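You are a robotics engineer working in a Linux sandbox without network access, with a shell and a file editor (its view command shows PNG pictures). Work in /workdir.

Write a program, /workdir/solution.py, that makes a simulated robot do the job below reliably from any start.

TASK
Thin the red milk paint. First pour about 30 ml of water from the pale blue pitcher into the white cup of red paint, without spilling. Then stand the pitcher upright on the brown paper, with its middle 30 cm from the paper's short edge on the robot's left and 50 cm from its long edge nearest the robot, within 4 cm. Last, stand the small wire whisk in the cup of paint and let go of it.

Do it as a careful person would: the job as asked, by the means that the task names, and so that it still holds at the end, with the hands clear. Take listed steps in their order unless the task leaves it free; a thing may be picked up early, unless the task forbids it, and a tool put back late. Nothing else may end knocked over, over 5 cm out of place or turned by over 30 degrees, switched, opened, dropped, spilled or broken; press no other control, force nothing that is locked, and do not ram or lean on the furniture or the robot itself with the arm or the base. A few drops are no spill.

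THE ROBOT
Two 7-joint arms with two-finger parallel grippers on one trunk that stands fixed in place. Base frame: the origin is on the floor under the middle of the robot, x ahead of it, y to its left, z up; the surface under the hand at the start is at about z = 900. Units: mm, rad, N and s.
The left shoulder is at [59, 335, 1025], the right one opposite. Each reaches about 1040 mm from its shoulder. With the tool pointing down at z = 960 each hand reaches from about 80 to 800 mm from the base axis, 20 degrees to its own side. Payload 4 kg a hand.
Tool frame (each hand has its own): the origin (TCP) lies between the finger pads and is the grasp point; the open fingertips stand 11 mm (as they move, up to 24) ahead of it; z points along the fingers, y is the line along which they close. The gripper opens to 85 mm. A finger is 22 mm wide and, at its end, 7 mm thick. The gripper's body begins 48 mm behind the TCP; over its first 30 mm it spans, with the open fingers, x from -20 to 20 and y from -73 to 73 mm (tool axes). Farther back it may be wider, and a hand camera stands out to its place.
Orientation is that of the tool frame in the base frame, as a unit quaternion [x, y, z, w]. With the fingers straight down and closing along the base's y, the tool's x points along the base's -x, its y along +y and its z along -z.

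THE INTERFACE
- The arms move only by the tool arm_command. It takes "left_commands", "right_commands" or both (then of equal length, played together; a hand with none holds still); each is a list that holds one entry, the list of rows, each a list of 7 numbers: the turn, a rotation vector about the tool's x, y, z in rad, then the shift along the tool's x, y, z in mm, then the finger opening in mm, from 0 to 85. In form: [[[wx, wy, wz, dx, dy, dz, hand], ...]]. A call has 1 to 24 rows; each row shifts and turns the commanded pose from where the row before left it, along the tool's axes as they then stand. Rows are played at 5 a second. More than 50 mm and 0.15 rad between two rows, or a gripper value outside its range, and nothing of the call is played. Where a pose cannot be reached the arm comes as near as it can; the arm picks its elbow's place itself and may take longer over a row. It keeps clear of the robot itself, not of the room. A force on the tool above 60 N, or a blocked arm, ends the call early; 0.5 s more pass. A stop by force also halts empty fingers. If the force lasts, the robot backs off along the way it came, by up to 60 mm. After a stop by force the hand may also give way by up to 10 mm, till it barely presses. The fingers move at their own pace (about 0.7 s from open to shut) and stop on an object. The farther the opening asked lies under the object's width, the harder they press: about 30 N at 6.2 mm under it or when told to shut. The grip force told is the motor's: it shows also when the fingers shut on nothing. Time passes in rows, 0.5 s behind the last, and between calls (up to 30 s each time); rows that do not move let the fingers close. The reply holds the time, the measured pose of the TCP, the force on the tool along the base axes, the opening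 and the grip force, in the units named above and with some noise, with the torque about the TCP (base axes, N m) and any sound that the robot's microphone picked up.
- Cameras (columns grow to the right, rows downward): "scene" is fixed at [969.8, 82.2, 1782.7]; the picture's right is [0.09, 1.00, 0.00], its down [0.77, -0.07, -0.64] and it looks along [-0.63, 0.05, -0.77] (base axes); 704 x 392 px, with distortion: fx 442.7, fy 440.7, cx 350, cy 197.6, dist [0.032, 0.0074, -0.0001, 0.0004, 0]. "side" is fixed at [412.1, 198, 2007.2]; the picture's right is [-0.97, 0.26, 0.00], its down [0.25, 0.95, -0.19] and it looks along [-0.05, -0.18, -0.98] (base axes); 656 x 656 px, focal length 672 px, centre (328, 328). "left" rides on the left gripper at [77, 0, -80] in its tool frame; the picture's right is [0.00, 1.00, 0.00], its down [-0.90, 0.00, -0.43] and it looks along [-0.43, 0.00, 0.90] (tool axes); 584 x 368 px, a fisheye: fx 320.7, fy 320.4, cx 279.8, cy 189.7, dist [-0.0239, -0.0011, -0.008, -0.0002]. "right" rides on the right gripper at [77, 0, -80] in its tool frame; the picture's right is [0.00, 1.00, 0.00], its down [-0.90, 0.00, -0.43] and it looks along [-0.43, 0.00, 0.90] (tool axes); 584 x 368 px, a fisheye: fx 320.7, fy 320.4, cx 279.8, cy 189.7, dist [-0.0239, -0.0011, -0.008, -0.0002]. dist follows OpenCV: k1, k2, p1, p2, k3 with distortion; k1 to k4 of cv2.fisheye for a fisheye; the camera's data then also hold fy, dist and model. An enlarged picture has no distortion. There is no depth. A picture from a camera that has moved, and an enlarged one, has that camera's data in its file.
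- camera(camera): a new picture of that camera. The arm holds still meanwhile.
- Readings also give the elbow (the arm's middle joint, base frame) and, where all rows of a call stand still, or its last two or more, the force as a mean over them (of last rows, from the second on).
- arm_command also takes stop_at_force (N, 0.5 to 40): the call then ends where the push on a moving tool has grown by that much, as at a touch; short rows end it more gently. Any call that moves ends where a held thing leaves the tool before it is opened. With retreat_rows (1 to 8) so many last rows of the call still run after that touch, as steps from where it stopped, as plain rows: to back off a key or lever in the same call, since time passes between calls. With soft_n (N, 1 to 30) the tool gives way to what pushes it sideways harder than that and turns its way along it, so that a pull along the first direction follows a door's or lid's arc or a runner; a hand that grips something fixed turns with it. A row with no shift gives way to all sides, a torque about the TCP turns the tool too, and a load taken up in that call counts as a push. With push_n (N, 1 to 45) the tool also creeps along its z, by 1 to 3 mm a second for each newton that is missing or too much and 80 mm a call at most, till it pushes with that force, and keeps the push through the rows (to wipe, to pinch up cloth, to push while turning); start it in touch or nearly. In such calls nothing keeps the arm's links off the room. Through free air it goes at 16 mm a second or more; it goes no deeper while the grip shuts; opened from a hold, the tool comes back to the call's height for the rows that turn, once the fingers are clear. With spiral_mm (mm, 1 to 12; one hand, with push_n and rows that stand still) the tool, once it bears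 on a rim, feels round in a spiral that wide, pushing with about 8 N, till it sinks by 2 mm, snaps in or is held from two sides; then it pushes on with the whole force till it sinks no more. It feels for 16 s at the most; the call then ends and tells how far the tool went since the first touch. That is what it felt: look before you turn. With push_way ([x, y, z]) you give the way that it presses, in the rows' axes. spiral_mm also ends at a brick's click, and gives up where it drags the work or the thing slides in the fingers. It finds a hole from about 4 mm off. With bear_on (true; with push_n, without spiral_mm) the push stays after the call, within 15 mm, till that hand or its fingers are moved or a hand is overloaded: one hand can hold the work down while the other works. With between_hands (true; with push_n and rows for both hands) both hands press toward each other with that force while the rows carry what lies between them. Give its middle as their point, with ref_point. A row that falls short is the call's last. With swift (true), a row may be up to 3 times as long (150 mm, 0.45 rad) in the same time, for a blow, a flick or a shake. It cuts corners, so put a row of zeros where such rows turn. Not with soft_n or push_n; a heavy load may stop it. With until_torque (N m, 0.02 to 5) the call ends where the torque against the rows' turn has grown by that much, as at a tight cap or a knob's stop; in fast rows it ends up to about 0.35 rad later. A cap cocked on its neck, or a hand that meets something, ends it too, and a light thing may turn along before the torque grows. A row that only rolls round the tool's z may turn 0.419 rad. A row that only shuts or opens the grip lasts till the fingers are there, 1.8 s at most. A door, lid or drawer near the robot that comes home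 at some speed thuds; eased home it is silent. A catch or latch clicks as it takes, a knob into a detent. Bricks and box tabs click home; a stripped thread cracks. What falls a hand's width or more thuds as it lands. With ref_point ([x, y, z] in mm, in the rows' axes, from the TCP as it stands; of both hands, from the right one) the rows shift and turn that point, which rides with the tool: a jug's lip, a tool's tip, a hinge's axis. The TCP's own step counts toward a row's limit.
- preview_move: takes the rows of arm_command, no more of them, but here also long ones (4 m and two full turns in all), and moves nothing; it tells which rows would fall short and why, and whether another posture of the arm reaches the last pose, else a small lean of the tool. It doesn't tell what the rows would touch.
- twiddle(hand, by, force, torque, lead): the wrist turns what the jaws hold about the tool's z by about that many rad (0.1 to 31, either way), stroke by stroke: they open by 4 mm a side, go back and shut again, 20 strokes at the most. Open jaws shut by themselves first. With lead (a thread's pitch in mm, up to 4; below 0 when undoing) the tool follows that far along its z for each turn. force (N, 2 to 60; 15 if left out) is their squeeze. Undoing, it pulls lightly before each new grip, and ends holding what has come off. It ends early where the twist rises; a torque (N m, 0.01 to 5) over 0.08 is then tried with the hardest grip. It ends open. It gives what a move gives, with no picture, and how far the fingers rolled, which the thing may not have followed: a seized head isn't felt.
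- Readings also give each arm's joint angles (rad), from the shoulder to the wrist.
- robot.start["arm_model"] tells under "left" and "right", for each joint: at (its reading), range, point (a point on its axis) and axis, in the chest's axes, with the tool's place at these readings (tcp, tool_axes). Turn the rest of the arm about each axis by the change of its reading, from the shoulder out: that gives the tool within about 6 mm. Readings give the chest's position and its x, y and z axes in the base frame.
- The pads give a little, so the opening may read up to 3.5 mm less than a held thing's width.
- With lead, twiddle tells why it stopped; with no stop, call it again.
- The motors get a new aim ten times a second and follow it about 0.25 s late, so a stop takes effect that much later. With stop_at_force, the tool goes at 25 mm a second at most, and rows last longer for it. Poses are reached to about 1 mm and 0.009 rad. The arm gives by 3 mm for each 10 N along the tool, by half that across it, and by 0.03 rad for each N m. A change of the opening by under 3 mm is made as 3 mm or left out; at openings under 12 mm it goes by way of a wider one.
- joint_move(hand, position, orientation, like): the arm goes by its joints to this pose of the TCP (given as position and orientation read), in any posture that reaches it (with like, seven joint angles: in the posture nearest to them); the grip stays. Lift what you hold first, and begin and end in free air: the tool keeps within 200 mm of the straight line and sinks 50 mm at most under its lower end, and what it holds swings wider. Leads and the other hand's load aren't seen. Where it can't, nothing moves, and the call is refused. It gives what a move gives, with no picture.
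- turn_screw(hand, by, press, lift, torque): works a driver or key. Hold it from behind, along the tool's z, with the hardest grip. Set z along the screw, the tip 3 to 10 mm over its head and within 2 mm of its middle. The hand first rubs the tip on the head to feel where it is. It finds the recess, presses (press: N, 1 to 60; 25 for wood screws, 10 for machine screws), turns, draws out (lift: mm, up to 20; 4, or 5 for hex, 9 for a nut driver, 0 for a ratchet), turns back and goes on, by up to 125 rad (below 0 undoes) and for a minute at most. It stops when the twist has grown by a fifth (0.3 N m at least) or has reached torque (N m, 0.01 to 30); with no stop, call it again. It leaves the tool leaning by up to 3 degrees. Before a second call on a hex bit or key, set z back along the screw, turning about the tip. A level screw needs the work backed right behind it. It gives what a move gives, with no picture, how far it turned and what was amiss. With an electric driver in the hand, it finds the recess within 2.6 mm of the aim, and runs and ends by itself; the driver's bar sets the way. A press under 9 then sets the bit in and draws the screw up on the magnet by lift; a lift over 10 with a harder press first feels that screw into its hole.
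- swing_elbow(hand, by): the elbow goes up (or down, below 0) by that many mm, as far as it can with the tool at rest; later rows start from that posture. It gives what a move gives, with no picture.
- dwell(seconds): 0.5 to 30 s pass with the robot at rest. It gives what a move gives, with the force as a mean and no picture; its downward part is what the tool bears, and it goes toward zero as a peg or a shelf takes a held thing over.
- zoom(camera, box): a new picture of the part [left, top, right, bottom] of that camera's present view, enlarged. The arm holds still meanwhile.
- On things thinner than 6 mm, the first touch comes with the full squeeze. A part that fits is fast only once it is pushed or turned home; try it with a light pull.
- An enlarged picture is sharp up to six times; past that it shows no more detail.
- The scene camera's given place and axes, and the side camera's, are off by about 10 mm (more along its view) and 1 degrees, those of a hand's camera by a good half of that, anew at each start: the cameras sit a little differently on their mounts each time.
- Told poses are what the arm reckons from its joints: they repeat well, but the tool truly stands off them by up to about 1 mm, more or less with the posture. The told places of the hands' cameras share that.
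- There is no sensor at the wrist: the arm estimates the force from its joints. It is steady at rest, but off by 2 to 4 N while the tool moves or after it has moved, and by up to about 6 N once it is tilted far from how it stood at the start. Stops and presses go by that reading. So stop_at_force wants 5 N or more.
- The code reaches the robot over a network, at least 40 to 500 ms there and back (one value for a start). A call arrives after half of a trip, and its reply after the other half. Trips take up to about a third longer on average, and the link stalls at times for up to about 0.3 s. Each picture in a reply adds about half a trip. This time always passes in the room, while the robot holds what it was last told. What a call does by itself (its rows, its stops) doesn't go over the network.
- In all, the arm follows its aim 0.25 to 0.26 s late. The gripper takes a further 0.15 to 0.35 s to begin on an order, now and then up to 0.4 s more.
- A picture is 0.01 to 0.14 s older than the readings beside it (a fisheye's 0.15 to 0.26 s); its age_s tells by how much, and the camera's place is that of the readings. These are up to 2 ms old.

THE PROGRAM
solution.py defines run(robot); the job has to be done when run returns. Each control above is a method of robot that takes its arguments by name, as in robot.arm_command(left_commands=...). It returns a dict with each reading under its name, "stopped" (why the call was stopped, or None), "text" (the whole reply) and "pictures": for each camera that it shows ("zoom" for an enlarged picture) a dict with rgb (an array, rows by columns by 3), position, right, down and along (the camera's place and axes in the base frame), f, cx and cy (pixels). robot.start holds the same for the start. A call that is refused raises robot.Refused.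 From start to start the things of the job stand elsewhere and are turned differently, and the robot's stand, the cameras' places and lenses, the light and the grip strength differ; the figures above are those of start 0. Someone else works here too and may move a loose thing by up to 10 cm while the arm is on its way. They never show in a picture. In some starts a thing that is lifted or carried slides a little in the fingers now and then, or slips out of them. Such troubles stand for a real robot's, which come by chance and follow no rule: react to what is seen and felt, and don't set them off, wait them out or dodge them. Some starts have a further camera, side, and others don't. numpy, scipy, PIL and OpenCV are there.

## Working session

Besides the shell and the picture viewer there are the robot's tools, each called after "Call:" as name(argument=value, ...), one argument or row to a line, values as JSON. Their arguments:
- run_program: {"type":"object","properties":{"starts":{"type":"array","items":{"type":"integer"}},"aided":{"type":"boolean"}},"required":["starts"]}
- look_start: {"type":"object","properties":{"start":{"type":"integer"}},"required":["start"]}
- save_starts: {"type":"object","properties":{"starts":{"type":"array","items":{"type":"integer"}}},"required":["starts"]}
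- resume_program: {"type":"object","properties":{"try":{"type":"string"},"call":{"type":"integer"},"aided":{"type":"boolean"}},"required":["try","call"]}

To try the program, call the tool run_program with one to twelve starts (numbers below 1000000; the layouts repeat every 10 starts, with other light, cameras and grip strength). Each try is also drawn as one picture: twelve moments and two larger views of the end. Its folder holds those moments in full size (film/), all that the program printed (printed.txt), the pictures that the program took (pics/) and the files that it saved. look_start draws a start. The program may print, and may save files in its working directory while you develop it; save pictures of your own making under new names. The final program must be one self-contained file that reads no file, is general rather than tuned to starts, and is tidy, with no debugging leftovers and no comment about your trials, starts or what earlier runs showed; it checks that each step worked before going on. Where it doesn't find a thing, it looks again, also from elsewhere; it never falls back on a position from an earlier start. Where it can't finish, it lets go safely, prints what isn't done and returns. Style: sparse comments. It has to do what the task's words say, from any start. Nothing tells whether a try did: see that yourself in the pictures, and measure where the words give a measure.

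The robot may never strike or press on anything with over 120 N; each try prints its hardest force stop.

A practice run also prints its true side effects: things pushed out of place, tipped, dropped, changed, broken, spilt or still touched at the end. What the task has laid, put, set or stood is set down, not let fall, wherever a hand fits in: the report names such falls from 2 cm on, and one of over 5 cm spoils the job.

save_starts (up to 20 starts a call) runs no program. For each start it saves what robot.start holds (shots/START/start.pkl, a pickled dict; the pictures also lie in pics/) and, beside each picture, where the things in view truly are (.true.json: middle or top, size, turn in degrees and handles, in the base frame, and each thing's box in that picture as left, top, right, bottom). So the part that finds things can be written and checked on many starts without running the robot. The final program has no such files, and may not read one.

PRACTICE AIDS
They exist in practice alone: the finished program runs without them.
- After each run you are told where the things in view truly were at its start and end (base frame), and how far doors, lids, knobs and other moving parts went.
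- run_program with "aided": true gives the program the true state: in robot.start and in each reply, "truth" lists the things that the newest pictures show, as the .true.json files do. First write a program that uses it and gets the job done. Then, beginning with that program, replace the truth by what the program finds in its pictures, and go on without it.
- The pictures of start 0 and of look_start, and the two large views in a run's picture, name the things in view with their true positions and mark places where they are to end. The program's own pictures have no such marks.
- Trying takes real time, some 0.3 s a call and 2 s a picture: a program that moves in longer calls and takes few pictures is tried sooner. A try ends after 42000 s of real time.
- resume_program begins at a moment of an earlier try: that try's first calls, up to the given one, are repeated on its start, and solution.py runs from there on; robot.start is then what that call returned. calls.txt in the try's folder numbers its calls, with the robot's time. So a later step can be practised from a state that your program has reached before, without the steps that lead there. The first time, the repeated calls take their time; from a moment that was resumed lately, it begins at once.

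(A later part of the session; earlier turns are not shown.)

```bash
cd /workdir; cat src/d_plan.py; cat src/c3_find.py
```

```text
# ---------------------------------------------------------------- planning

BALLS = {
    "pitcher": np.array([[0, 0, 66, 65], [0, 0, 110, 50], [48, 0, 131, 15], [65, 0, 142, 7]]
                        + [[*p, 26] for p in np.r_[ring(33, 26)[::6], ring(42, 48)[::6]]]
                        + [[*p, 10] for p in ring(46, 136)[::5]] + [[*p, 11] for p in JUG_HANDLE]),
    "cup": np.array([[*p, 24] for p in np.r_[ring(38, 55)[::4], ring(28, 22)[::8]]]),
    "whisk": np.array([[-38, 0, 0, 7], [-12, 0, 0, 7], [14, 0, 0, 7], [40, 0, 0, 7], [72, 0, 0, 12], [104, 0, 0, 17.0]])}
Grip = collections.namedtuple("Grip", "open held back")
GRIPS = {"pitcher": Grip(85, 60, 80), "whisk": Grip(25, 10, 110)}
CARRY_HEIGHT = 18.0
JUG_CENTRE = np.array([0, 0, 55.0])
FIRST_TILT, DRY_TILT, MOST_TILT = rad([38, 57, 78])
TILTS = np.linspace(FIRST_TILT, MOST_TILT, 5)


def angles_of(T):
    """Heading and downward tilt of a pose's x."""
    return np.arctan2(-T[..., 0, 1], T[..., 1, 1]), np.arctan2(-T[..., 2, 0], T[..., 2, 2])


def jug_grip(side, lean):
    """The tool in the pitcher's frame: one finger in the neck, the other behind the handle."""
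    down = np.array([[0, side, 0], [side, 0, 0], [0, 0, -1.0]]).T
    return pose([-76.5, 0, 117], about("y", rad(15)) @ down @ about("y", lean))


def whisk_grip(side, lean, along):
    return pose([along, 0, 17], about("y", -lean) @ np.diag([side, -side, -1.0]))


def pouring(cup, yaw, tilt):
    """The pitcher's pose at a tilt, with its lip toward the cup's middle and its belly clear of the rim."""
    yaw, tilt = np.broadcast_arrays(yaw, tilt)
    back = np.interp(np.degrees(tilt), [30, 45, 60], [42, 19, 13])
    high = np.interp(np.degrees(tilt), [30, 45, 60, 75], [165, 133, 108, 102])
    R = about("z", yaw) @ about("y", tilt)
    return pose(place_of(cup) - heading(yaw) * back[..., None] + high[..., None] * UP - R @ JUG_LIP, R)


def pressing(cup, bearing, pitch):
    """The tool that comes from this bearing and lays its open fingers on the cup's rim."""
    R = about("z", bearing + np.pi) @ about("y", pitch) @ np.array([[0, 0, 1], [0, -1, 0], [1, 0, 0.0]]).T
    return pose(place_of(cup) + CUP_RIM * UP + 24 * heading(bearing) + R @ [11, 0, -2], R)


def whisk_in_cup(cup, bearing, roll, above=0.0):
    """The whisk with its wires on the cup's bottom and its handle on the rim, or on its way there."""
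    R = about("z", bearing + np.pi) @ about("y", rad(41 if above else 37.5)) @ about("x", roll)
    return pose(place_of(cup) + (20.5 + above) * UP - max(26 - above / 3, 0) * heading(bearing) - R @ WHISK_HEAD, R)


class Room:
    """Distances to whatever stands on the table, from a map of heights and from balls."""
    CELL = 10.0
    LOW = np.array([60.0, -700.0, TABLE])
    SHAPE = (92, 150, 30)

    def __init__(self, heights):
        self.balls, self.radii = np.array([[0, 0, -9e3]]), np.zeros(1)
        solid = np.arange(self.SHAPE[2]) * self.CELL <= np.broadcast_to(heights, self.SHAPE[:2])[..., None]
        self.field = ndimage.distance_transform_edt(~solid).astype(np.float32) * self.CELL

    @classmethod
    def floor(cls):
        return cls.LOW + np.stack(np.meshgrid(*map(np.arange, cls.SHAPE[:2]), 0, indexing="ij"), -1)[:, :, 0] * cls.CELL

    def beside(self, balls, radii):
        room = copy.copy(self)
        room.balls, room.radii = np.r_[self.balls, balls], np.r_[self.radii, radii]
        return room

    def including(self, name, T):
        return self.beside(carry(T, BALLS[name][:, :3]), BALLS[name][:, 3])

    def gap(self, points, radii):
        at = (points - self.LOW) / self.CELL
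        inside = np.clip(at, 0, np.array(self.SHAPE) - 1)
        distance = ndimage.map_coordinates(self.field, np.moveaxis(inside, -1, 0), order=1)
        standing = (np.hypot(distance, norm(at - inside) * self.CELL) - radii).min(-1)
        return np.minimum(standing, gap_between(points, radii, self.balls, self.radii))

    def gap_of(self, name, T):
        return self.gap(carry(T, BALLS[name][:, :3]), BALLS[name][:, 3])


class Ways(dict):
    """Ways to do a step, as arrays with one entry for each way. Ease below 0 is unfit, 1 is ample."""
    __getattr__ = dict.__getitem__

    def __call__(self, index):
        return Ways({key: value[index] for key, value in self.items()})

    @property
    def merit(self):
        return np.sqrt(np.maximum(self.ease, 0)) - self.cost

    @property
    def top(self):
        return self.merit[self.ease > 0].max(initial=-2)

    def best(self, count, kind=None):
        """The best that are fit; only one of each kind, if kinds are given."""
        order = np.argsort(-self.merit)
        order = order[self.ease[order] > 0]
        if kind is not None:
            order = order[np.sort(np.unique(np.round(kind[order]), axis=0, return_index=True)[1])]
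        return self(order[:count])

    def times(self, options):
        """Each of these ways with each of the options."""
        i, j = combinations(np.arange(len(self.ease)), np.arange(len(options.ease)))
        a, b = self(i), options(j)
        return Ways({**a, **b}, ease=np.minimum(a.ease, b.ease), cost=a.cost + b.cost)


def combinations(*lists):
    return [grid.ravel() for grid in np.meshgrid(*lists, indexing="ij")]


def ease_of(arm, q, room, opening, fingers=True):
    """How well a posture keeps off joint limits, full stretch and obstacles."""
    balls = arm.balls(q, opening)
    keep = np.ones(len(BALL_RADII), bool)
    keep[:3], keep[FINGERS] = False, fingers
    return np.min([(arm.slack(q) - 0.08) / 0.25, (np.abs(q[:, 3]) - 0.2) / 0.4, (arm.own_gap(balls) - 25) / 50,
                   (room.gap(balls[:, keep], BALL_RADII[keep]) - 8) / 30, np.ones(len(q))], 0)


def track(arm, q, ease, paths, room, opening, fingers=True):
    """Follows tool paths (ways x steps) as the arm would; gives the postures and each way's least ease."""
    postures, q, ease = np.zeros(paths.shape[:2] + (7,)), q.copy(), ease.copy()
    for step in range(paths.shape[1]):
        live = np.flatnonzero(ease > 0)
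        if len(live):
            new, reached = arm.solve(paths[live, step], q[live], 4)
            reached &= np.abs(new - q[live]).max(1) < 0.9
            ease[live] = np.minimum(ease[live], np.where(reached, ease_of(arm, new, room, opening, fingers), -1))
            q[live] = new
        postures[:, step] = q
    return postures, ease


def approaches(arm, near, work, ready, cost, room, opening):
    """Ways to the work poses: by the joints to an entry posture, then straight to ready and on to the work."""
    q, i = arm.postures(work, near, max(10, 600 // len(work)))
    entry = shifted(ready, 50 * UP + 30 * unit((arm.shoulder - place_of(ready)) * [1, 1, 0]))
    paths = np.concatenate([work[None], blend(work, ready, 3), blend(ready, entry, 1)]).swapaxes(0, 1)[i]
    postures, ease = track(arm, q, np.ones(len(q)), paths, room, opening, False)
    return Ways(index=i, q=q, entry=postures[:, -1], approach=postures, ready=ready[i], ease=ease, cost=cost[i])


def grasps(arm, near, name, T, room, misses=0):
    if name == "pitcher":
        side, lean = combinations([1, -1], rad([0, -13, 13, -19, 19]))
        grips, cost = np.array(list(map(jug_grip, side, lean))), (lean / rad(22)) ** 4
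    else:
        side, lean = combinations([1, -1], rad([0, 20]))
        along = (-27, -35, -18)[misses % 3]
        grips, cost = np.array([whisk_grip(*option, along) for option in zip(side, lean)]), 1.2 * lean ** 2
    ways = approaches(arm, near, T @ grips, T @ grips @ pose([0, 0, -GRIPS[name].back]), cost, room, GRIPS[name].open)
    ways["grip"] = grips[ways.index]
    return ways.best(110, np.c_[ways.index, ways.q[:, [0, 2, 4]] * 3])


def holds(arm, near, cup, room):
    bearing, pitch = combinations(rad(np.arange(0, 360, 10.0)), rad([8, 16]))
    work = pressing(cup, bearing, pitch)
    ways = approaches(arm, near, work, shifted(work, 70 * UP + 50 * heading(bearing)), 4 * pitch ** 2, room, 85)
    ways.update(bearing=bearing[ways.index], pitch=pitch[ways.index])
    return ways.best(90, np.c_[ways.index, ways.q[:, 4] > 0, ways.q[:, 2] > 0])


def jug_routes(start, ends, swing, bow, room, steps=14):
    """Pitcher paths that turn by swing and bow sideways; between their ends they are upright and as low as can be."""
    t = np.arange(steps + 1) / steps
    (yaw, first), (_, last) = angles_of(start), angles_of(ends)
    leaving, arriving = ramp(t, 0.55, 0.2), ramp(t, 0.45, 0.8)
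    R = about("z", yaw + np.outer(swing, np.minimum(t / 0.9, 1))) @ about("y", first * leaving + np.outer(last, arriving))
    a, b = carry(start, JUG_CENTRE[None]), carry(ends, JUG_CENTRE[None])
    places = a + (b - a) * t[:, None] + np.cross(UP, unit(b - a)) * np.outer(bow, np.sin(np.pi * t))[..., None]
    low = TABLE + CARRY_HEIGHT + JUG_CENTRE[2]
    places[..., 2] = low + np.maximum(a[..., 2] - low, 0) * leaving + np.maximum(b[..., 2] - low, 0) * arriving
    paths = pose(places - R @ JUG_CENTRE, R)
    lifts = np.array([0, 15, 30, 45, 60.0])
    clear = [room.gap_of("pitcher", shifted(paths, lift * UP)) > 12 for lift in lifts[:-1]]
    lift = lifts[np.argmax(clear + [np.ones_like(clear[0])], 0)]
    lift[:, [0, -1]] *= np.c_[first + 0 * last, last] < rad(20)
    lift[:, 1:-1] = ndimage.maximum_filter1d(lift, 3, axis=1)[:, 1:-1]
    paths = shifted(paths, lift[..., None] * UP)
    return Ways(path=paths, swing=swing, ease=np.minimum(room.gap_of("pitcher", paths[:, 1:-1]).min(1) / 10, 1),
                cost=lift.mean(1) / 200 + np.abs(bow) / 2000 + np.abs(swing) / 40)


SWINGS, BOWS = combinations(rad(np.arange(-300, 301, 12.0)), [0, -90, 90, -180, 180])


def carried(arm, ways, routes, room, name, back):
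    """Each grasp with each route that the arm can follow and then draw back from; in batches, to spare memory."""
    found = []
    for batch in np.array_split(np.arange(len(ways.ease)), len(ways.ease) // 5 + 1):
        both = ways(batch).times(routes)
        tools = both.path @ both.grip[:, None]
        tools = np.concatenate([tools, tools[:, -1:] @ pose([0, 0, -back])], 1)
        postures, ease = track(arm, both.q, both.ease, tools, room, GRIPS[name].held)
        found.append(Ways(both, postures=postures, ease=ease)(ease > 0))
    return Ways({key: np.concatenate([part[key] for part in found]) for key in found[0]})


def pours(arm, ways, jug, cup, room):
    yaw = angles_of(jug)[0] + SWINGS
    tipping = pouring(cup, yaw[:, None], TILTS)
    routes = jug_routes(jug, tipping[:, 0], SWINGS, BOWS, room.including("cup", cup))
    routes.update(yaw=yaw, path=np.concatenate([routes.path, tipping[:, 1:]], 1),
                  ease=np.minimum(routes.ease, room.gap_of("pitcher", tipping).min(1) / 10))
    return carried(arm, ways, routes.best(200), room.including("cup", cup), "pitcher", 0)


def placings(arm, ways, jug, spot, room):
    turned = about("z", angles_of(jug)[0] + SWINGS)
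    ends = pose(spot - turned @ JUG_MIDDLE, turned)
    routes = jug_routes(jug, ends, SWINGS, BOWS, room)
    routes["path"] = np.concatenate([routes.path, ends[:, None]], 1)
    return carried(arm, ways, routes.best(200), room, "pitcher", 65)


def dips(arm, ways, whisk, cup, room):
    bearing, roll = combinations(rad(np.arange(0, 360, 15.0)), rad([0, -25, 25, -50, 50]))
    lifted = shifted(whisk, 130 * UP)
    over, *inside = [whisk_in_cup(cup, bearing, roll, above) for above in (123, 63, 15, 0)]
    paths = np.concatenate([[lifted + 0 * over], blend(lifted, over, 8), inside]).swapaxes(0, 1)
    ease = np.minimum(room.gap_of("whisk", paths[:, :-2]).min(1) / 12, 1)
    routes = Ways(handle=bearing, roll=roll, path=paths, ease=ease, cost=0.15 * roll ** 2)
    return carried(arm, ways.best(24, np.c_[ways.index, ways.q[:, [0, 2, 4]] * 1.5]), routes, room, "whisk", 60)


def handle_clears(handle, bearing):
    return np.abs(wrap(handle - bearing)) > rad(112)


def leaving_room(ways, holder, worker, name, options):
    """Adds to each hold's cost what it takes from the other arm's best way with that thing."""
    balls = holder.balls(ways.q)[:, 3:]
    postures = np.concatenate([options.approach[:, ::2], options.postures], 1)
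    path = options.path[:, :-2] if name == "whisk" else options.path
    links = worker.balls(postures.reshape(-1, 7), GRIPS[name].held)[:, 5:].reshape(len(postures), postures.shape[1] * 20, 3)
    thing = carry(path, BALLS[name][:, :3]).reshape(len(path), path.shape[1] * len(BALLS[name]), 3)
    swept = np.concatenate([links, thing], 1)
    radii = np.r_[np.tile(BALL_RADII[5:] + 8, postures.shape[1]), np.tile(BALLS[name][:, 3], path.shape[1])]
    merits = np.zeros(len(balls))
    for k, own in enumerate(balls):
        ease = np.minimum(options.ease, gap_between(swept, radii, own, BALL_RADII[3:]) / 22)
        if name == "whisk":
            ease[~handle_clears(options.handle, ways.bearing[k])] = -1
        merits[k] = Ways(options, ease=ease).top
    return Ways(ways, cost=ways.cost + (1 - merits) * (1 if name == "pitcher" else 0.4))


# ---------------------------------------------------------------- finding things

def disc(inner, outer, step):
    reach = np.arange(-(outer // step), outer // step + 1) * step
    distance = np.hypot(*np.meshgrid(reach, reach))
    kernel = ((distance >= inner) & (distance <= outer)).astype(np.float32)
    return kernel / kernel.sum()


def best_spot(score, grid):
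    i = np.unravel_index(score.argmax(), score.shape)
    return grid[i], score[i]


def find_jug(views):
    step = 5.0
    grid = table_grid(step)
    score = sum(cv2.filter2D(layer(views, "blue", grid + height * UP)[0], -1, disc(0, radius, step))
                for height, radius in ((20, 52), (60, 64), (120, 48))) / 3
    spot, score = best_spot(score, grid)
    if score < 0.45:
        return None
    views = sorted(views, key=lambda view: norm(view.eye - spot))[:6]
    T, _ = fit_shape(views, "blue", JUG_BODY, pose(spot), [20, 20, 0, 0, 0, 0], (25, 10))
    turned, covered = T @ pose(R=about("z", rad(np.arange(0, 360, 8.0)))), 0
    for view in views:
        gain = (2 * colour(view, "blue") - 0.8) * view.free * (1 - silhouette(view, T, JUG_BODY[:-2]))
        covered = covered + np.array([gain[silhouette(view, J, JUG_BODY[-2:] + JUG_EAR) > 0].sum() for J in turned])
    return refind_jug(views, turned[covered.argmax()])


def refind_jug(views, T):
    T, share = fit_shape(views, "blue", JUG, T, [15, 15, 0, 0, 0, 0.2])
    return T if share > 0.55 else None


def find_cup(views):
    """A pale rim with red paint under it."""
    step = 4.0
    grid = table_grid(step)
    paint = cv2.filter2D(layer(views, "red", grid + 44 * UP)[0], -1, disc(0, 40, step))
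    rim = cv2.filter2D(layer(views, "pale", grid + CUP_RIM * UP)[0], -1, disc(50, 60, step))
    spot, score = best_spot(np.minimum(paint, 0.6) * rim, grid)
    return refind_cup(views, pose(spot)) if score > 0.12 else None


def refind_cup(views, T):
    """Lays a ring on the bright ridge of the rim."""
    reach = np.arange(-95, 96.0)
    grid = place_of(T) + np.stack(np.meshgrid(reach, reach, CUP_RIM, indexing="ij"), -1)[:, :, 0]
    total, weights = 0.0, 1e-9
    for view in views:
        pixels = view.project(grid)
        image = view.sample(np.log(view.rgb[..., 2] + 8), pixels)
        ridge = np.clip(10 * (cv2.GaussianBlur(image, (0, 0), 1) - cv2.GaussianBlur(image, (0, 0), 4)), -1, 1)
        weight = ndimage.minimum_filter(view.usable(pixels), 7) * (300 / norm(view.eye - place_of(T))) ** 4
        total, weights = total + weight * ridge, weights + weight
    kernel = disc(CUP_RADIUS - 1.5, CUP_RADIUS + 1.5, 1.0)
    shown = cv2.filter2D((weights > 1e-6).astype(np.float32), -1, kernel)
    score = (cv2.filter2D((total / weights).astype(np.float32), -1, kernel) / np.maximum(shown, 0.4))[65:-65, 65:-65]
    peak = summit(score)
    return None if peak is None or score.max() < 0.45 else shifted(T, np.r_[peak - 30, 0])


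def find_whisk(views):
    """The whisk lying on the table: a thin red bar with pale wires at one end."""
    step = 2.0
    grid = table_grid(step, TABLE + 8)
    red, pale = layer(views, "red", grid)[0], layer(views, "pale", grid)[0]
    i, j = np.nonzero(red > 0.5)
    if not len(i):
        return None
    yaws = rad(np.arange(0, 360, 4.0))

    def probe(image, xs, ys):
        offsets = np.einsum("yab,pb->pya", about("z", yaws), [[x, y, 0] for x in xs for y in ys]) / step
        padded = np.pad(image, 60)
        return sum(padded[i[:, None] + 60 + o[:, 0], j[:, None] + 60 + o[:, 1]] for o in np.round(offsets).astype(int)) / len(offsets)

    length = np.linspace(-36, 36, 7)
    score = probe(red, length, [0]) - probe(red, length, [-10, 10]) - probe(red, [-50, 52, 60], [0]) \
        + np.minimum(probe(pale, [52, 60, 68, 76], [-2, 2]), 0.4)
    k, y = np.unravel_index(score.argmax(), score.shape)
    if score[k, y] < 0.6:
        return None
    return refind_whisk(views, pose(grid[i[k], j[k]], about("z", yaws[y]) @ about("y", -rad(4.5))))


def refind_whisk(views, T):
    T, share = fit_shape(views, "red", WHISK_HANDLE, T, [6, 6, 0, 0, 0, 0.1], (7, 4, 3))
    return T if share > 0.42 else None


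FIND = {"pitcher": find_jug, "cup": find_cup, "whisk": find_whisk}
REFIND = {"pitcher": refind_jug, "cup": refind_cup, "whisk": refind_whisk}


def largest(mask):
    labels, _ = ndimage.label(ndimage.binary_opening(mask, iterations=2))
    return labels == 1 + np.bincount(labels.ravel(), minlength=2)[1:].argmax()


def fit_line(along, across):
    """Slope and offset of the line that most of the points lie on."""
    offsets = across - np.outer(np.linspace(-0.3, 0.3, 61), along)
    votes = np.exp(-0.5 * ((offsets[:, :, None] - offsets[:, None]) / 6) ** 2).sum(2)
    s, k = np.unravel_index(votes.argmax(), votes.shape)
    close = np.abs(offsets[s] - offsets[s, k]) < 12
    return np.polyfit(along[close], across[close], 1)


def find_stand(views):
    """The place on the paper where the pitcher is to stand."""
    step = 4.0
    grid = table_grid(step) - [30, 0, 0]
    paper, seen = layer(views, "paper", grid)
    sheet = largest(paper > 0.5)
    rows, columns = np.flatnonzero(sheet.sum(1) > 40), np.flatnonzero(sheet.sum(0) > 40)
    last, first = sheet.shape[1] - 1 - sheet[rows, ::-1].argmax(1), sheet[:, columns].argmax(0)
    left = grid[rows, last][seen[rows, np.minimum(last + 3, sheet.shape[1] - 1)]]
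    near = grid[first, columns][seen[np.maximum(first - 3, 0), columns]]
    if min(len(left), len(near)) < 30:
        return None
    (a, left_at), (b, near_at) = fit_line(left[:, 0], left[:, 1] + step / 2), fit_line(near[:, 1], near[:, 0] - step / 2)
    return np.r_[np.linalg.solve([[-a, 1], [1, -b]], [left_at - FROM_LEFT * np.hypot(1, a), near_at + FROM_NEAR * np.hypot(1, b)]), TABLE]


def height_map(views, things):
    """Heights of what else is on the table: space is taken where no view shows paper through it."""
    floor = Room.floor()
    sheet = np.argwhere(largest(layer(views, "paper", floor)[0] > 0.4))[:, ::-1].astype(np.int32)
    sheet = cv2.fillConvexPoly(np.zeros(floor.shape[:2], np.float32), cv2.convexHull(sheet), 1)
    inner = cv2.erode(sheet, np.ones((3, 3)))
    cells = floor[:, :, None] + (np.arange(22) + 0.5)[:, None] * Room.CELL * UP
    clear, taken = 0, 0
    for view in views:
        pixels = view.project(cells)
        known = cv2.dilate(sum(silhouette(view, T, SHAPES[name]) for name, T in things.items()), np.ones((9, 9)))
        ground = (view.on_plane(pixels, TABLE) - Room.LOW)[..., 1::-1] / Room.CELL
        telling = (view.sample(view.free * (known == 0), pixels) > 0.99) & (view.sample(inner, ground) > 0.5)
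        bare = view.sample(cv2.erode(colour(view, "paper"), np.ones((3, 3))), pixels) > 0.5
        clear, taken = clear + (telling & bare), taken + (telling & ~bare)
    heights = np.cumprod((clear == 0) & (taken >= 2), 2).sum(2) * Room.CELL
    heights[:, np.flatnonzero(sheet.sum(0) > 20).max() + 9:] = UNSURVEYED_HEIGHT
    return ndimage.maximum_filter(heights, 3)


def paint_levels(view, cup, facing, low, high):
    """The height at which the liquid ends on the cup's inner wall, at several headings. Paint is redder than the
    wall, water on top of it less so."""
    heights = low[:, None] + np.arange(0, high, 0.05)
    directions = heading(facing[:, None] + rad(np.linspace(-4, 4, 15)))
    points = place_of(cup) + directions[:, :, None] * (43 + 0.11 * heights)[:, None, :, None] + heights[:, None, :, None] * UP
    rgb = view.sample(view.rgb, view.project(points)) + 4
    redness = np.median(np.log(rgb[..., 0] / rgb[..., 1]), 1)
    sign = -1 if np.percentile(redness[:, :40], 75) > 0.55 else 1
    edge = sign * ndimage.gaussian_filter1d(redness, 10, axis=1, order=1, mode="nearest")
    return heights[np.arange(len(heights)), edge.argmax(1)]
```

```bash
cd /workdir; cat dev/t48.py; cat dev/t44.py; cat dev/joblib.py; cat dev/sum2.sh; ls runs | tail -50
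```

```text
import pickle,numpy as np,sys
from scipy import optimize
np.set_printoptions(linewidth=200,suppress=True,precision=2)
D=pickle.load(open('/workdir/dev/pours.pkl','rb'))
P=[]
for k,R in D.items():
    s=list(np.flatnonzero(R[:,6]))+[len(R)]
    for n,(a,b) in enumerate(zip(s,s[1:])):
        r=R[a:b].copy(); r[:,4]-=r[0,4]
        if k[0]=='1': r=r[r[:,0]<r[-2,0]+8] if r[-1,0]>r[-2,0]+8 else r
        if len(r)<5 or k in('122','131','132','138','127') or (k,n) in(('211',0),('211',1),('229',0)): continue
        T,A=[r[0,0]],[r[0,3]]
        for p,q in zip(r,r[1:]):
            if q[0]==p[0]: continue
            d=q[3]-p[3]; rows=np.ceil(abs(np.radians(d))/(.03 if d>0 else .06)-.15) or 1
            end=q[0]-.25-(1.6 if k[:2]=='13' and d<-5 else 0)-(q[1]-q[0])*(k[:2]=='13' and d<-5)*1.3
            T+=[max(end-.2*rows,T[-1]),end]; A+=[p[3],q[3]]
        P.append((k,n,np.array(T),np.array(A),r[1:]))
def sim(T,A,th0,K,E1,p,surge,dt=.05):
    t=np.arange(T[1],T[-1]+6,dt); th=np.interp(t,T,A); rate=np.gradient(th,dt); V=np.zeros(len(th0)); out=[]
    for a,w in zip(th,rate):
        E=np.maximum(K*(a+surge*w-th0)-V,0); V=V+np.minimum((E/E1)**p*5*dt,E); out.append(V)
    return t,np.array(out)
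def resid(x,show=False,first=False):
    K,E1,p,lag,off,surge=x; res=[]
    for k,n,T,A,r in P:
        if first and n: continue
        th0=A.max()-np.arange(0,7,.04); t,V=sim(T,A,th0,K,E1,p,surge)
        m=V[np.clip(np.searchsorted(t,r[:,2]-lag),0,len(t)-1)]
        settled=np.arange(len(r))==len(r)-1 if k[:2]!='12' else np.zeros(len(r),bool)
        e=m-off*~settled[:,None]-r[:,4,None]; use=(r[:,4]>2.5)|(np.arange(len(r))>=np.flatnonzero(r[:,4]>2.5)[-1]-len(np.flatnonzero(r[::-1,4].clip(0,2.5).cumprod()>0))-0)
        use=np.arange(len(r))>=np.flatnonzero(r[:,4]<2.5)[-1]-1 if (r[:,4]<2.5).any() else np.ones(len(r),bool)
        c=np.log1p((e[use]/2)**2).sum(0); j=c.argmin(); res.append(e[use,j])
        if show and n<2: print(k,n,'%.1f'%th0[j],e[use,j].round(0).astype(int),'%.0f'%r[-1,4])
    return np.concatenate(res)
if __name__=='__main__':
  for first in (True,False):
    for fixp in (1,None):
        f=lambda x:np.log1p((resid([x[0],x[1],fixp or x[2],*x[3:]],first=first)/2)**2).mean()
        o=optimize.minimize(f,[13,20,1.5,.3,4,.1],method='Nelder-Mead',options=dict(maxfev=130,initial_simplex=np.array([13,20,1.5,.3,4,.1])+np.r_[np.zeros((1,6)),np.diag([3,-8,.5,.2,1.5,.15])])); x=o.x; x[2]=fixp or x[2]
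        e=resid(x,first and not fixp,first); print(first,'K,E1,p,lag,off,surge',x,'%.3f'%o.fun,'rms %.2f'%e.std())
import glob,sys,re,numpy as np
for d in sorted(sum([glob.glob('/workdir/runs/'+g+'*') for g in sys.argv[1].split(',')],[])):
    G=[l.split() for l in open(d+'/out.txt') if ' gauge ' in l]
    if not G: continue
    C=[l.split() for l in open(d+'/calls.txt') if len(l.split())==4]; Z=[float(c[1]) for c in C if c[3]=='zoom'][1:]
    o=[]; last=None
    for g,t in zip(G,Z):
        r=float(g[-1])
        if last: o.append('%.1f:%s/%s[%d]'%(t-Z[0],g[3],g[5],(r-last[0])/max(t-last[1],.1)))
        last=r,t
    print(d[-3:],' '.join(o[-int(sys.argv[2]):]))
exec(open('/workdir/dev/off.py').read()); exec(compile(open('/workdir/src/e_job.py').read(),'e_job','exec'))
sys.path.insert(0,'/workdir/dev'); from mock import Mock
np.set_printoptions(linewidth=200,suppress=True,precision=2)
D=lambda a:np.round(np.degrees(wrap(np.array(a)))).astype(int)
R=pickle.load(open('/workdir/dev/rooms2.pkl','rb'))
def state(n,e):
    j=Job(Mock(n%10)); _,j.stand,H=R[100+n%10]; j.fixed=Room(H); j.at=dict(e['at']); j.held=e['held']; j.grip=e['grip']
    for h in HANDS:
        j.body.now[h+'_joint angles']=e['q'][h]; j.body.now[h+'_position']=place_of(e['tools'][h]); j.body.now[h+'_orientation']=quaternion(axes_of(e['tools'][h])); j.body.now[h+'_opening']=e['opening'][h]
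    if e['bearing'] is not None: j.hold=Ways(bearing=e['bearing'])
    return j
def terms(arm,q,room,opening,fingers=True):
    balls = arm.balls(q, opening); keep = np.ones(len(BALL_RADII), bool); keep[:3], keep[FINGERS] = False, fingers
    return np.array([(arm.slack(q) - 0.08) / 0.25, (np.abs(q[:, 3]) - 0.2) / 0.4, (arm.own_gap(balls) - 25) / 50,(room.gap(balls[:, keep], BALL_RADII[keep]) - 8) / 30]).T
def deaths(arm,w,room):
    import collections
    st=(np.abs(np.diff(w.postures,axis=1)).sum(2)>0).sum(1); q=w.postures[:,-1]; T=terms(arm,q,room,60); c=collections.Counter()
    for k in range(len(st)):
        if w.ease[k]>0: c['ok']+=1; continue
        why='unreached' if T[k].min()>0 else ['slack%d'%np.minimum(q[k]-arm.low,arm.high-q[k]).argmin(),'stretch','own','room'][T[k].argmin()]
        c[(int(st[k])//3*3,why)]+=1
    return sorted(c.items(),key=str)
#!/bin/sh
cd /workdir; for D in runs/$1*; do O=$D/out.txt; echo "== ${D#*start} $(grep -h -E ' press ' $O | tr -s ' ' | cut -c1-50 | tr '\n' '|')"; grep gauge $O | awk '{printf "%s/%s ", $4,$6; r[NR]=$NF; t[NR]=$1} END{for(i=2;i<=NR;i++){x=(r[i]-r[i-1])/(t[i]-t[i-1]); if(x>m)m=x}; printf " dt %.1f", t[NR-1]-t[NR-2]}' | tail -c ${2:-150}; echo; grep -h -E "FINAL|again|end real|Stopped|Could|whisk share|SOUND|REFUSED|Error" $O | tr -s ' ' | sed 's/None//g; s/Trying again: //' | cut -c1-60 | tr '\n' '|'; echo; done
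033_start22
033_start32
033_start42
033_start52
033_start62
033_start72
033_start82
033_start92
034_start120
034_start121
034_start122
034_start123
034_start124
034_start125
034_start126
034_start127
034_start128
034_start129
035_start130
035_start131
035_start132
035_start133
035_start134
035_start135
035_start136
035_start137
035_start138
035_start139
036_start200
036_start201
036_start202
036_start208
036_start211
036_start212
036_start214
036_start218
036_start221
036_start222
036_start228
036_start229
037_start231
037_start238
037_start242
037_start249
037_start252
037_start261
037_start268
037_start272
037_start279
037_start281
```

```bash
cd /workdir; python3 dev/t44.py 035 14 | cut -c1-420; for s in 130 135; do grep -n zoom runs/035_start$s/calls.txt | head -1; awk '/zoom/{n++} n>=3 && n<=6' runs/035_start$s/calls.txt; done; cat dev/t38.py
```

```text
130 1.0:58.4/0.0[47] 1.9:60.1/0.4[45] 3.0:61.2/0.0[42] 3.9:62.9/0.4[47] 4.7:64.4/-0.7[82] 5.8:65.8/-3.0[56] 6.7:67.3/-2.5[42] 7.6:68.9/2.5[38] 8.8:70.7/24.1[34] 12.3:57.6/39.4[24]
131 1.0:58.6/0.0[48] 2.1:60.0/-0.4[31] 3.2:61.3/-0.7[30] 4.5:62.9/-0.7[30] 5.5:64.4/0.0[35] 6.7:65.8/-1.1[32] 7.8:67.4/-3.0[56] 8.9:69.0/1.1[64] 10.0:70.6/-1.4[73] 11.2:71.8/41.2[70] 15.0:59.3/47.9[39]
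132 0.9:58.4/0.0[39] 1.8:59.8/0.4[44] 2.7:61.4/0.4[42] 3.6:63.1/0.0[43] 4.5:64.5/0.0[44] 5.4:65.9/0.0[43] 6.3:67.3/0.0[48] 7.2:68.6/-3.0[94] 8.1:70.6/12.4[72] 8.2:70.6/-3.0[110] 9.2:71.8/21.7[63] 12.7:59.1/35.5[37]
134 1.7:58.5/0.7[42] 3.4:60.1/0.7[34] 5.1:61.3/0.7[42] 6.8:62.8/-0.4[58] 8.6:64.3/0.0[28] 10.3:65.9/0.0[32] 12.0:67.3/-3.0[33] 13.8:68.9/3.2[33] 15.5:70.4/11.7[30] 16.1:70.4/17.0[30] 16.7:70.4/19.5[28] 17.3:70.4/23.4[29] 22.1:57.7/33.0[21]
135 1.0:58.7/0.7[46] 2.0:60.3/0.0[46] 3.1:61.6/0.0[60] 4.1:62.9/0.4[55] 5.1:64.6/0.4[56] 6.9:66.0/-1.8[35] 7.9:67.7/-2.5[36] 8.8:69.4/1.8[41] 10.6:70.6/22.7[32] 14.4:58.1/29.8[28]
136 6.6:67.8/2.8[33] 7.5:68.9/1.8[33] 8.5:70.8/1.4[30] 9.4:71.9/8.5[33] 9.6:71.9/6.4[30] 9.7:71.9/10.3[60] 9.9:71.9/1.8[29] 10.8:73.5/13.5[31] 10.9:73.5/0.0[49] 11.9:75.2/18.8[27] 12.0:75.2/20.6[60] 12.2:75.2/15.3[30] 12.3:75.2/26.6[60] 15.9:62.5/22.7[25]
137 7.1:64.5/0.7[32] 8.6:66.0/0.4[30] 10.0:67.4/0.4[33] 11.6:69.2/-2.1[32] 13.0:70.6/5.0[32] 13.5:70.6/10.3[38] 13.9:70.6/11.7[39] 14.3:70.6/13.1[37] 14.8:70.6/15.3[30] 15.2:70.6/17.4[34] 15.6:70.6/18.5[34] 16.0:70.6/20.2[37] 16.5:70.6/21.7[28] 20.8:57.8/27.7[21]
138 1.5:58.3/0.4[24] 3.0:60.2/0.4[35] 4.6:61.7/-3.0[38] 6.3:63.1/-3.0[66] 7.9:64.4/-3.0[69] 9.4:66.0/7.8[72] 9.9:66.0/25.9[80] 14.4:53.2/38.0[36]
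139 2.2:59.9/0.4[75] 3.2:61.7/1.1[67] 4.1:63.4/1.4[72] 5.2:65.0/6.4[53] 5.3:65.0/7.1[89] 5.5:65.0/-0.4[45] 6.4:66.5/8.5[37] 6.5:66.5/11.4[70] 6.7:66.5/8.5[35] 6.8:66.5/11.0[69] 6.9:66.5/2.5[70] 8.0:67.9/19.2[37] 8.2:67.9/24.8[30] 11.8:55.3/23.1[29]
63:63 126.0 s zoom
67 130.8 s zoom
68 131.7 s arm_command
69 131.7 s zoom
70 132.7 s arm_command
71 132.8 s zoom
72 133.6 s arm_command
73 133.7 s zoom
74 134.5 s arm_command
63:63 137.6 s zoom
67 141.8 s zoom
68 142.7 s arm_command
69 142.8 s zoom
70 143.7 s arm_command
71 143.9 s zoom
72 144.8 s arm_command
73 144.9 s zoom
74 145.8 s arm_command
exec(open('/workdir/dev/off.py').read()); exec(open('/workdir/src/e_job.py').read())
rng=np.random.default_rng(1)
class Sim:
    def __init__(s,rtt):
        s.rtt=rtt; s.now={'time':0.}; s.t=0; s.th=s.cmd=38.; s.ths=rng.uniform(62,71); s.tau=rng.uniform(3.5,7); s.V=0; s.H=[(-9,0)]; s.wake=None; s.early=rng.uniform(0,3); s.rate=0; s.fast=0; s.surge=rng.uniform(1,3.5); s.last=0; s.noise=rng.choice([.7,1.5,3]); s.n=0
    def run(s,T):
        for _ in range(int(T/.02+.5)):
            s.t+=.02; s.cmd+=s.rate*.02; d=(s.cmd-s.th)*.02/.25; s.th+=d
            E=15*(s.th-s.ths)-s.V; s.fast+=(d*s.surge if E>0 else 0); s.fast=max(s.fast,0); q=max(E,0)/s.tau+s.fast/.4; s.fast-=s.fast/.4*.02; s.V+=q*.02; s.H.append((s.t,s.V))
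            if q>.3: s.last=s.t
            if s.wake is None and s.th>s.ths-s.early: s.wake=s.t
    def half(s): s.run(s.rtt*.5*(1+rng.exponential(.25))+(.3*rng.random() if rng.random()<.03 else 0))
    def tip(s,to,speed):
        s.half(); n=int(np.ceil(abs(rad(to-s.cmd))/speed+1e-9)); s.rate=(to-s.cmd)/(n*.2); s.run(n*.2); s.rate=0; s.cmd=to; s.run(.5); s.now['time']=s.t; s.half()
    def wait(s,T): s.half(); s.run(T); s.now['time']=s.t; s.half()
    def zoom(s,*a):
        s.n+=1; s.half(); s.now['time']=s.t; v=np.interp(s.t-.55,*zip(*s.H))+(0 if s.wake is None else -(9 if s.t-s.wake<.8 else 4)+rng.normal()*s.noise); s.half(); s.half(); s.run(.06); return v
paint_levels=lambda v,*a:np.full(11,v/ML_PER_MM)
def ginit(g,body,*a): g.body=body; g.hand=g.box=g.cup=g.facing=None; g.base=np.zeros(11); g.readings=[(-1,0.)]
Gauge.__init__=ginit
def tip(j,yaw,tilt,speed): j.tilt=tilt; j.body.tip(np.degrees(tilt),speed)
Job.tip=tip; Job.move=lambda *a,**k:None
for rtt in (.05,.15,.3,.5):
    R=[]
    for k in range(120):
        j=Job.__new__(Job); j.body=Sim(rtt); j.poured=0; j.held='pitcher'; j.at={'cup':np.eye(4)}; j.grip=np.eye(4); j.worker=j.holder=0; j.hold=Ways(bearing=0); j.meter(0.); R.append((j.body.V,j.body.last-j.body.wake,j.body.n,j.poured-j.body.V))
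    R=np.array(R); print(rtt,np.percentile(R[:,0],[0,5,50,95,100]).round(1),'awake',R[:,1].mean().round(1),'pics',R[:,2].mean().round(),R[:,3].mean().round(1))
```

```bash
cd /workdir; cat dev/x4.py | head -40; ls dev; timeout 500 python3 dev/t48.py | tail -45
```

```text
VARS=[(8,0),(2.5,2.5),(8,-2.5),(2.5,0),(8,2.5),(2.5,-2.5)]
def fine(g):
    v=g.body.zoom(g.hand,g.box); r=(paint_levels(v,g.cup,g.facing,g.base-4,9)-g.base)*7.1; m=np.median(r); return '%.1f~%.1f'%(m,np.abs(r-m).mean())
def pour(j):
    import os
    b=j.body; n=int(os.getcwd().split('start')[-1]); h=j.holder
    ways=j.rated_for_whisk(holds(b.arms[h],b.joints(h),j.at['cup'],j.room(None,'cup'))); ways=ways(ways.pitch<rad(10)); ways=ways(ways.ease>.8) if (ways.ease>.8).any() else ways
    j.rest(j.worker); j.hold_cup(ways)
    def plan(ways,whisk):
        ways=dips(b.arms['left'],ways,whisk,j.at['cup'],j.room('left','whisk')); return ways(handle_clears(ways.handle,j.hold.bearing))
    way=j.planned('whisk',plan); j.move('left',way.path[:-2]@j.grip,22)
    at=lambda above: whisk_in_cup(j.at['cup'],way.handle,way.roll,above)@j.grip
    for k in range(6):
        pitch,lat=VARS[(k+n//10)%6]; bearing=j.hold.bearing
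        b.shift(h,22*UP,3); j.move(h,[shifted(pressing(j.at['cup'],bearing,rad(pitch)),24*UP)],8,turn=.04)
        T=refind_cup([b.look(h)],j.at['cup'])
        if T is not None: j.at['cup']=T
        c0=TRUTH['paint cup']['centre'][:2]
        j.move(h,[shifted(pressing(j.at['cup'],bearing,rad(pitch)),5*UP+lat*heading(bearing+np.pi/2))],6); b.wait(.5); j.unloaded=b.force(h)[2]; f0=b.force(h); m0=np.array(b.now[h+'_moment']); j.press(); b.wait(2)
        R=about('z',bearing); F=(b.force(h)-f0)@R; M=(np.array(b.now[h+'_moment'])-m0)@R
        try: g=Gauge(b,h,j.at['cup'],bearing)
        except Again: b.wait(4); g=Gauge(b,h,j.at['cup'],bearing)
        out=[]
        for _ in range(3):
            j.move('left',[at(31)],10); t=time.time(); b.wait(1); a=fine(g); j.move('left',[at(60)],10); b.wait(1); c=fine(g); b.wait(3); out.append('%s %s %s r%.0f'%(a,c,fine(g),time.time()-t))
        say('HOLD',pitch,lat,'F',F.round(1),'M',M.round(2),'tool',((place_of(b.tool(h))-np.r_[TRUTH['paint cup']['centre'][:2],TABLE])@R).round(1),'|',' | '.join(out))
Job.pour=pour
Job.stand_jug=lambda s:None
Job.stand_whisk=lambda s:None
Job.clear_off=lambda s:None
build.sh
e1.py
e10.py
e11.py
e12.py
e13.py
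e14.py
e15.py
e16.py
e2.py
e3.py
e4.py
e5.py
e6.py
e7.py
e8.py
e9.py
e9lib.py
errs.pkl
halo.py
joblib.py
kin.py
lib0.py
lm.py
logm.py
m.png
m1.png
m2.png
m3.png
mk.sh
mkvar.py
mock.py
mont.py
off.py
par.py
pours.pkl
quiet.py
rec.py
resume.py
rooms.pkl
rooms2.pkl
sc_a.png
sc_b.png
show.sh
sum2.sh
summ.py
survey.pkl
t1.py
t10.py
t11.py
t12.py
t13.py
t14.py
t15.py
t16.py
t17.py
t18.py
t19.py
t2.py
t20.py
t21.py
t22.py
t23.py
t24.py
t25.py
t26.py
t27.py
t28.py
t29.py
t3.py
t30.py
t31.py
t32.py
t33.py
t34.py
t35.py
t36.py
t37.py
t38.py
t39.py
t4.py
t40.py
t41.py
t42.py
t43.py
t44.py
t45.py
t46.py
t47.py
t48.py
t49.py
t5.py
t6.py
t7.py
t8.py
t9.py
truthlib.py
var.sh
x0.py
x1.py
x2.py
x3.py
x4.py
xb.sh
True K,E1,p,lag,off,surge [20.71 15.2   1.    0.01  3.1   0.21] 0.493 rms 2.73
120 0 67.6 [ 2  1  0  1  1 -2] 40
121 0 61.7 [ 0  0  1 -4  1] 30
123 0 63.7 [-4 -5  0  2  0 -1] 38
124 0 69.8 [-5  0  0  0 -1  1] 33
125 0 63.3 [-3  0 -3  0  2 -1] 40
126 0 65.5 [-6  0 -3 -1  1  0] 37
128 0 64.3 [-4 -2  0  0] 39
129 0 68.8 [-5  1  0  0] 31
130 0 65.7 [ 1  2 -2  1] 39
134 0 67.0 [-4  1 -3  0 -1  1  0  0] 33
135 0 66.7 [ 0  0 -8  1] 30
136 0 70.5 [-9  6 -1  1  8 -1 18] 23
137 0 67.7 [-4  1  1 -1  0  0  0  0  0  0  0  0] 28
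139 0 63.5 [-3  6  1 -2 14] 23
200 0 68.4 [ 0  0  0  0  0  1 -1] 27
201 0 67.1 [-1  1 -2 -1  1  1  0] 43
202 0 65.9 [-1 -1  0 -3 -2  1  0  0] 28
208 0 59.9 [ 1  0  1  1  0  0 -1] 33
212 0 63.7 [ 0  3  1 -1  1 -1] 29
214 0 64.3 [ 1  0  1 -2  2  0 -1] 36
218 0 63.6 [-1  0  1  1  0  0 -1  0] 33
221 0 64.2 [-5 -1  1  5  2 -1 -2] 39
222 0 63.8 [-1 -1 -1 -2  0  2  1] 30
228 0 61.7 [ 2  2  2  0  0 -1] 36
True K,E1,p,lag,off,surge [19.38 39.02  2.34  0.16  3.7   0.23] 0.482 rms 2.85
False K,E1,p,lag,off,surge [17.79 19.84  1.    0.07  4.27  0.32] 0.339 rms 1.87
False K,E1,p,lag,off,surge [19.46 34.19  1.45  0.07  4.06  0.26] 0.339 rms 1.88
```

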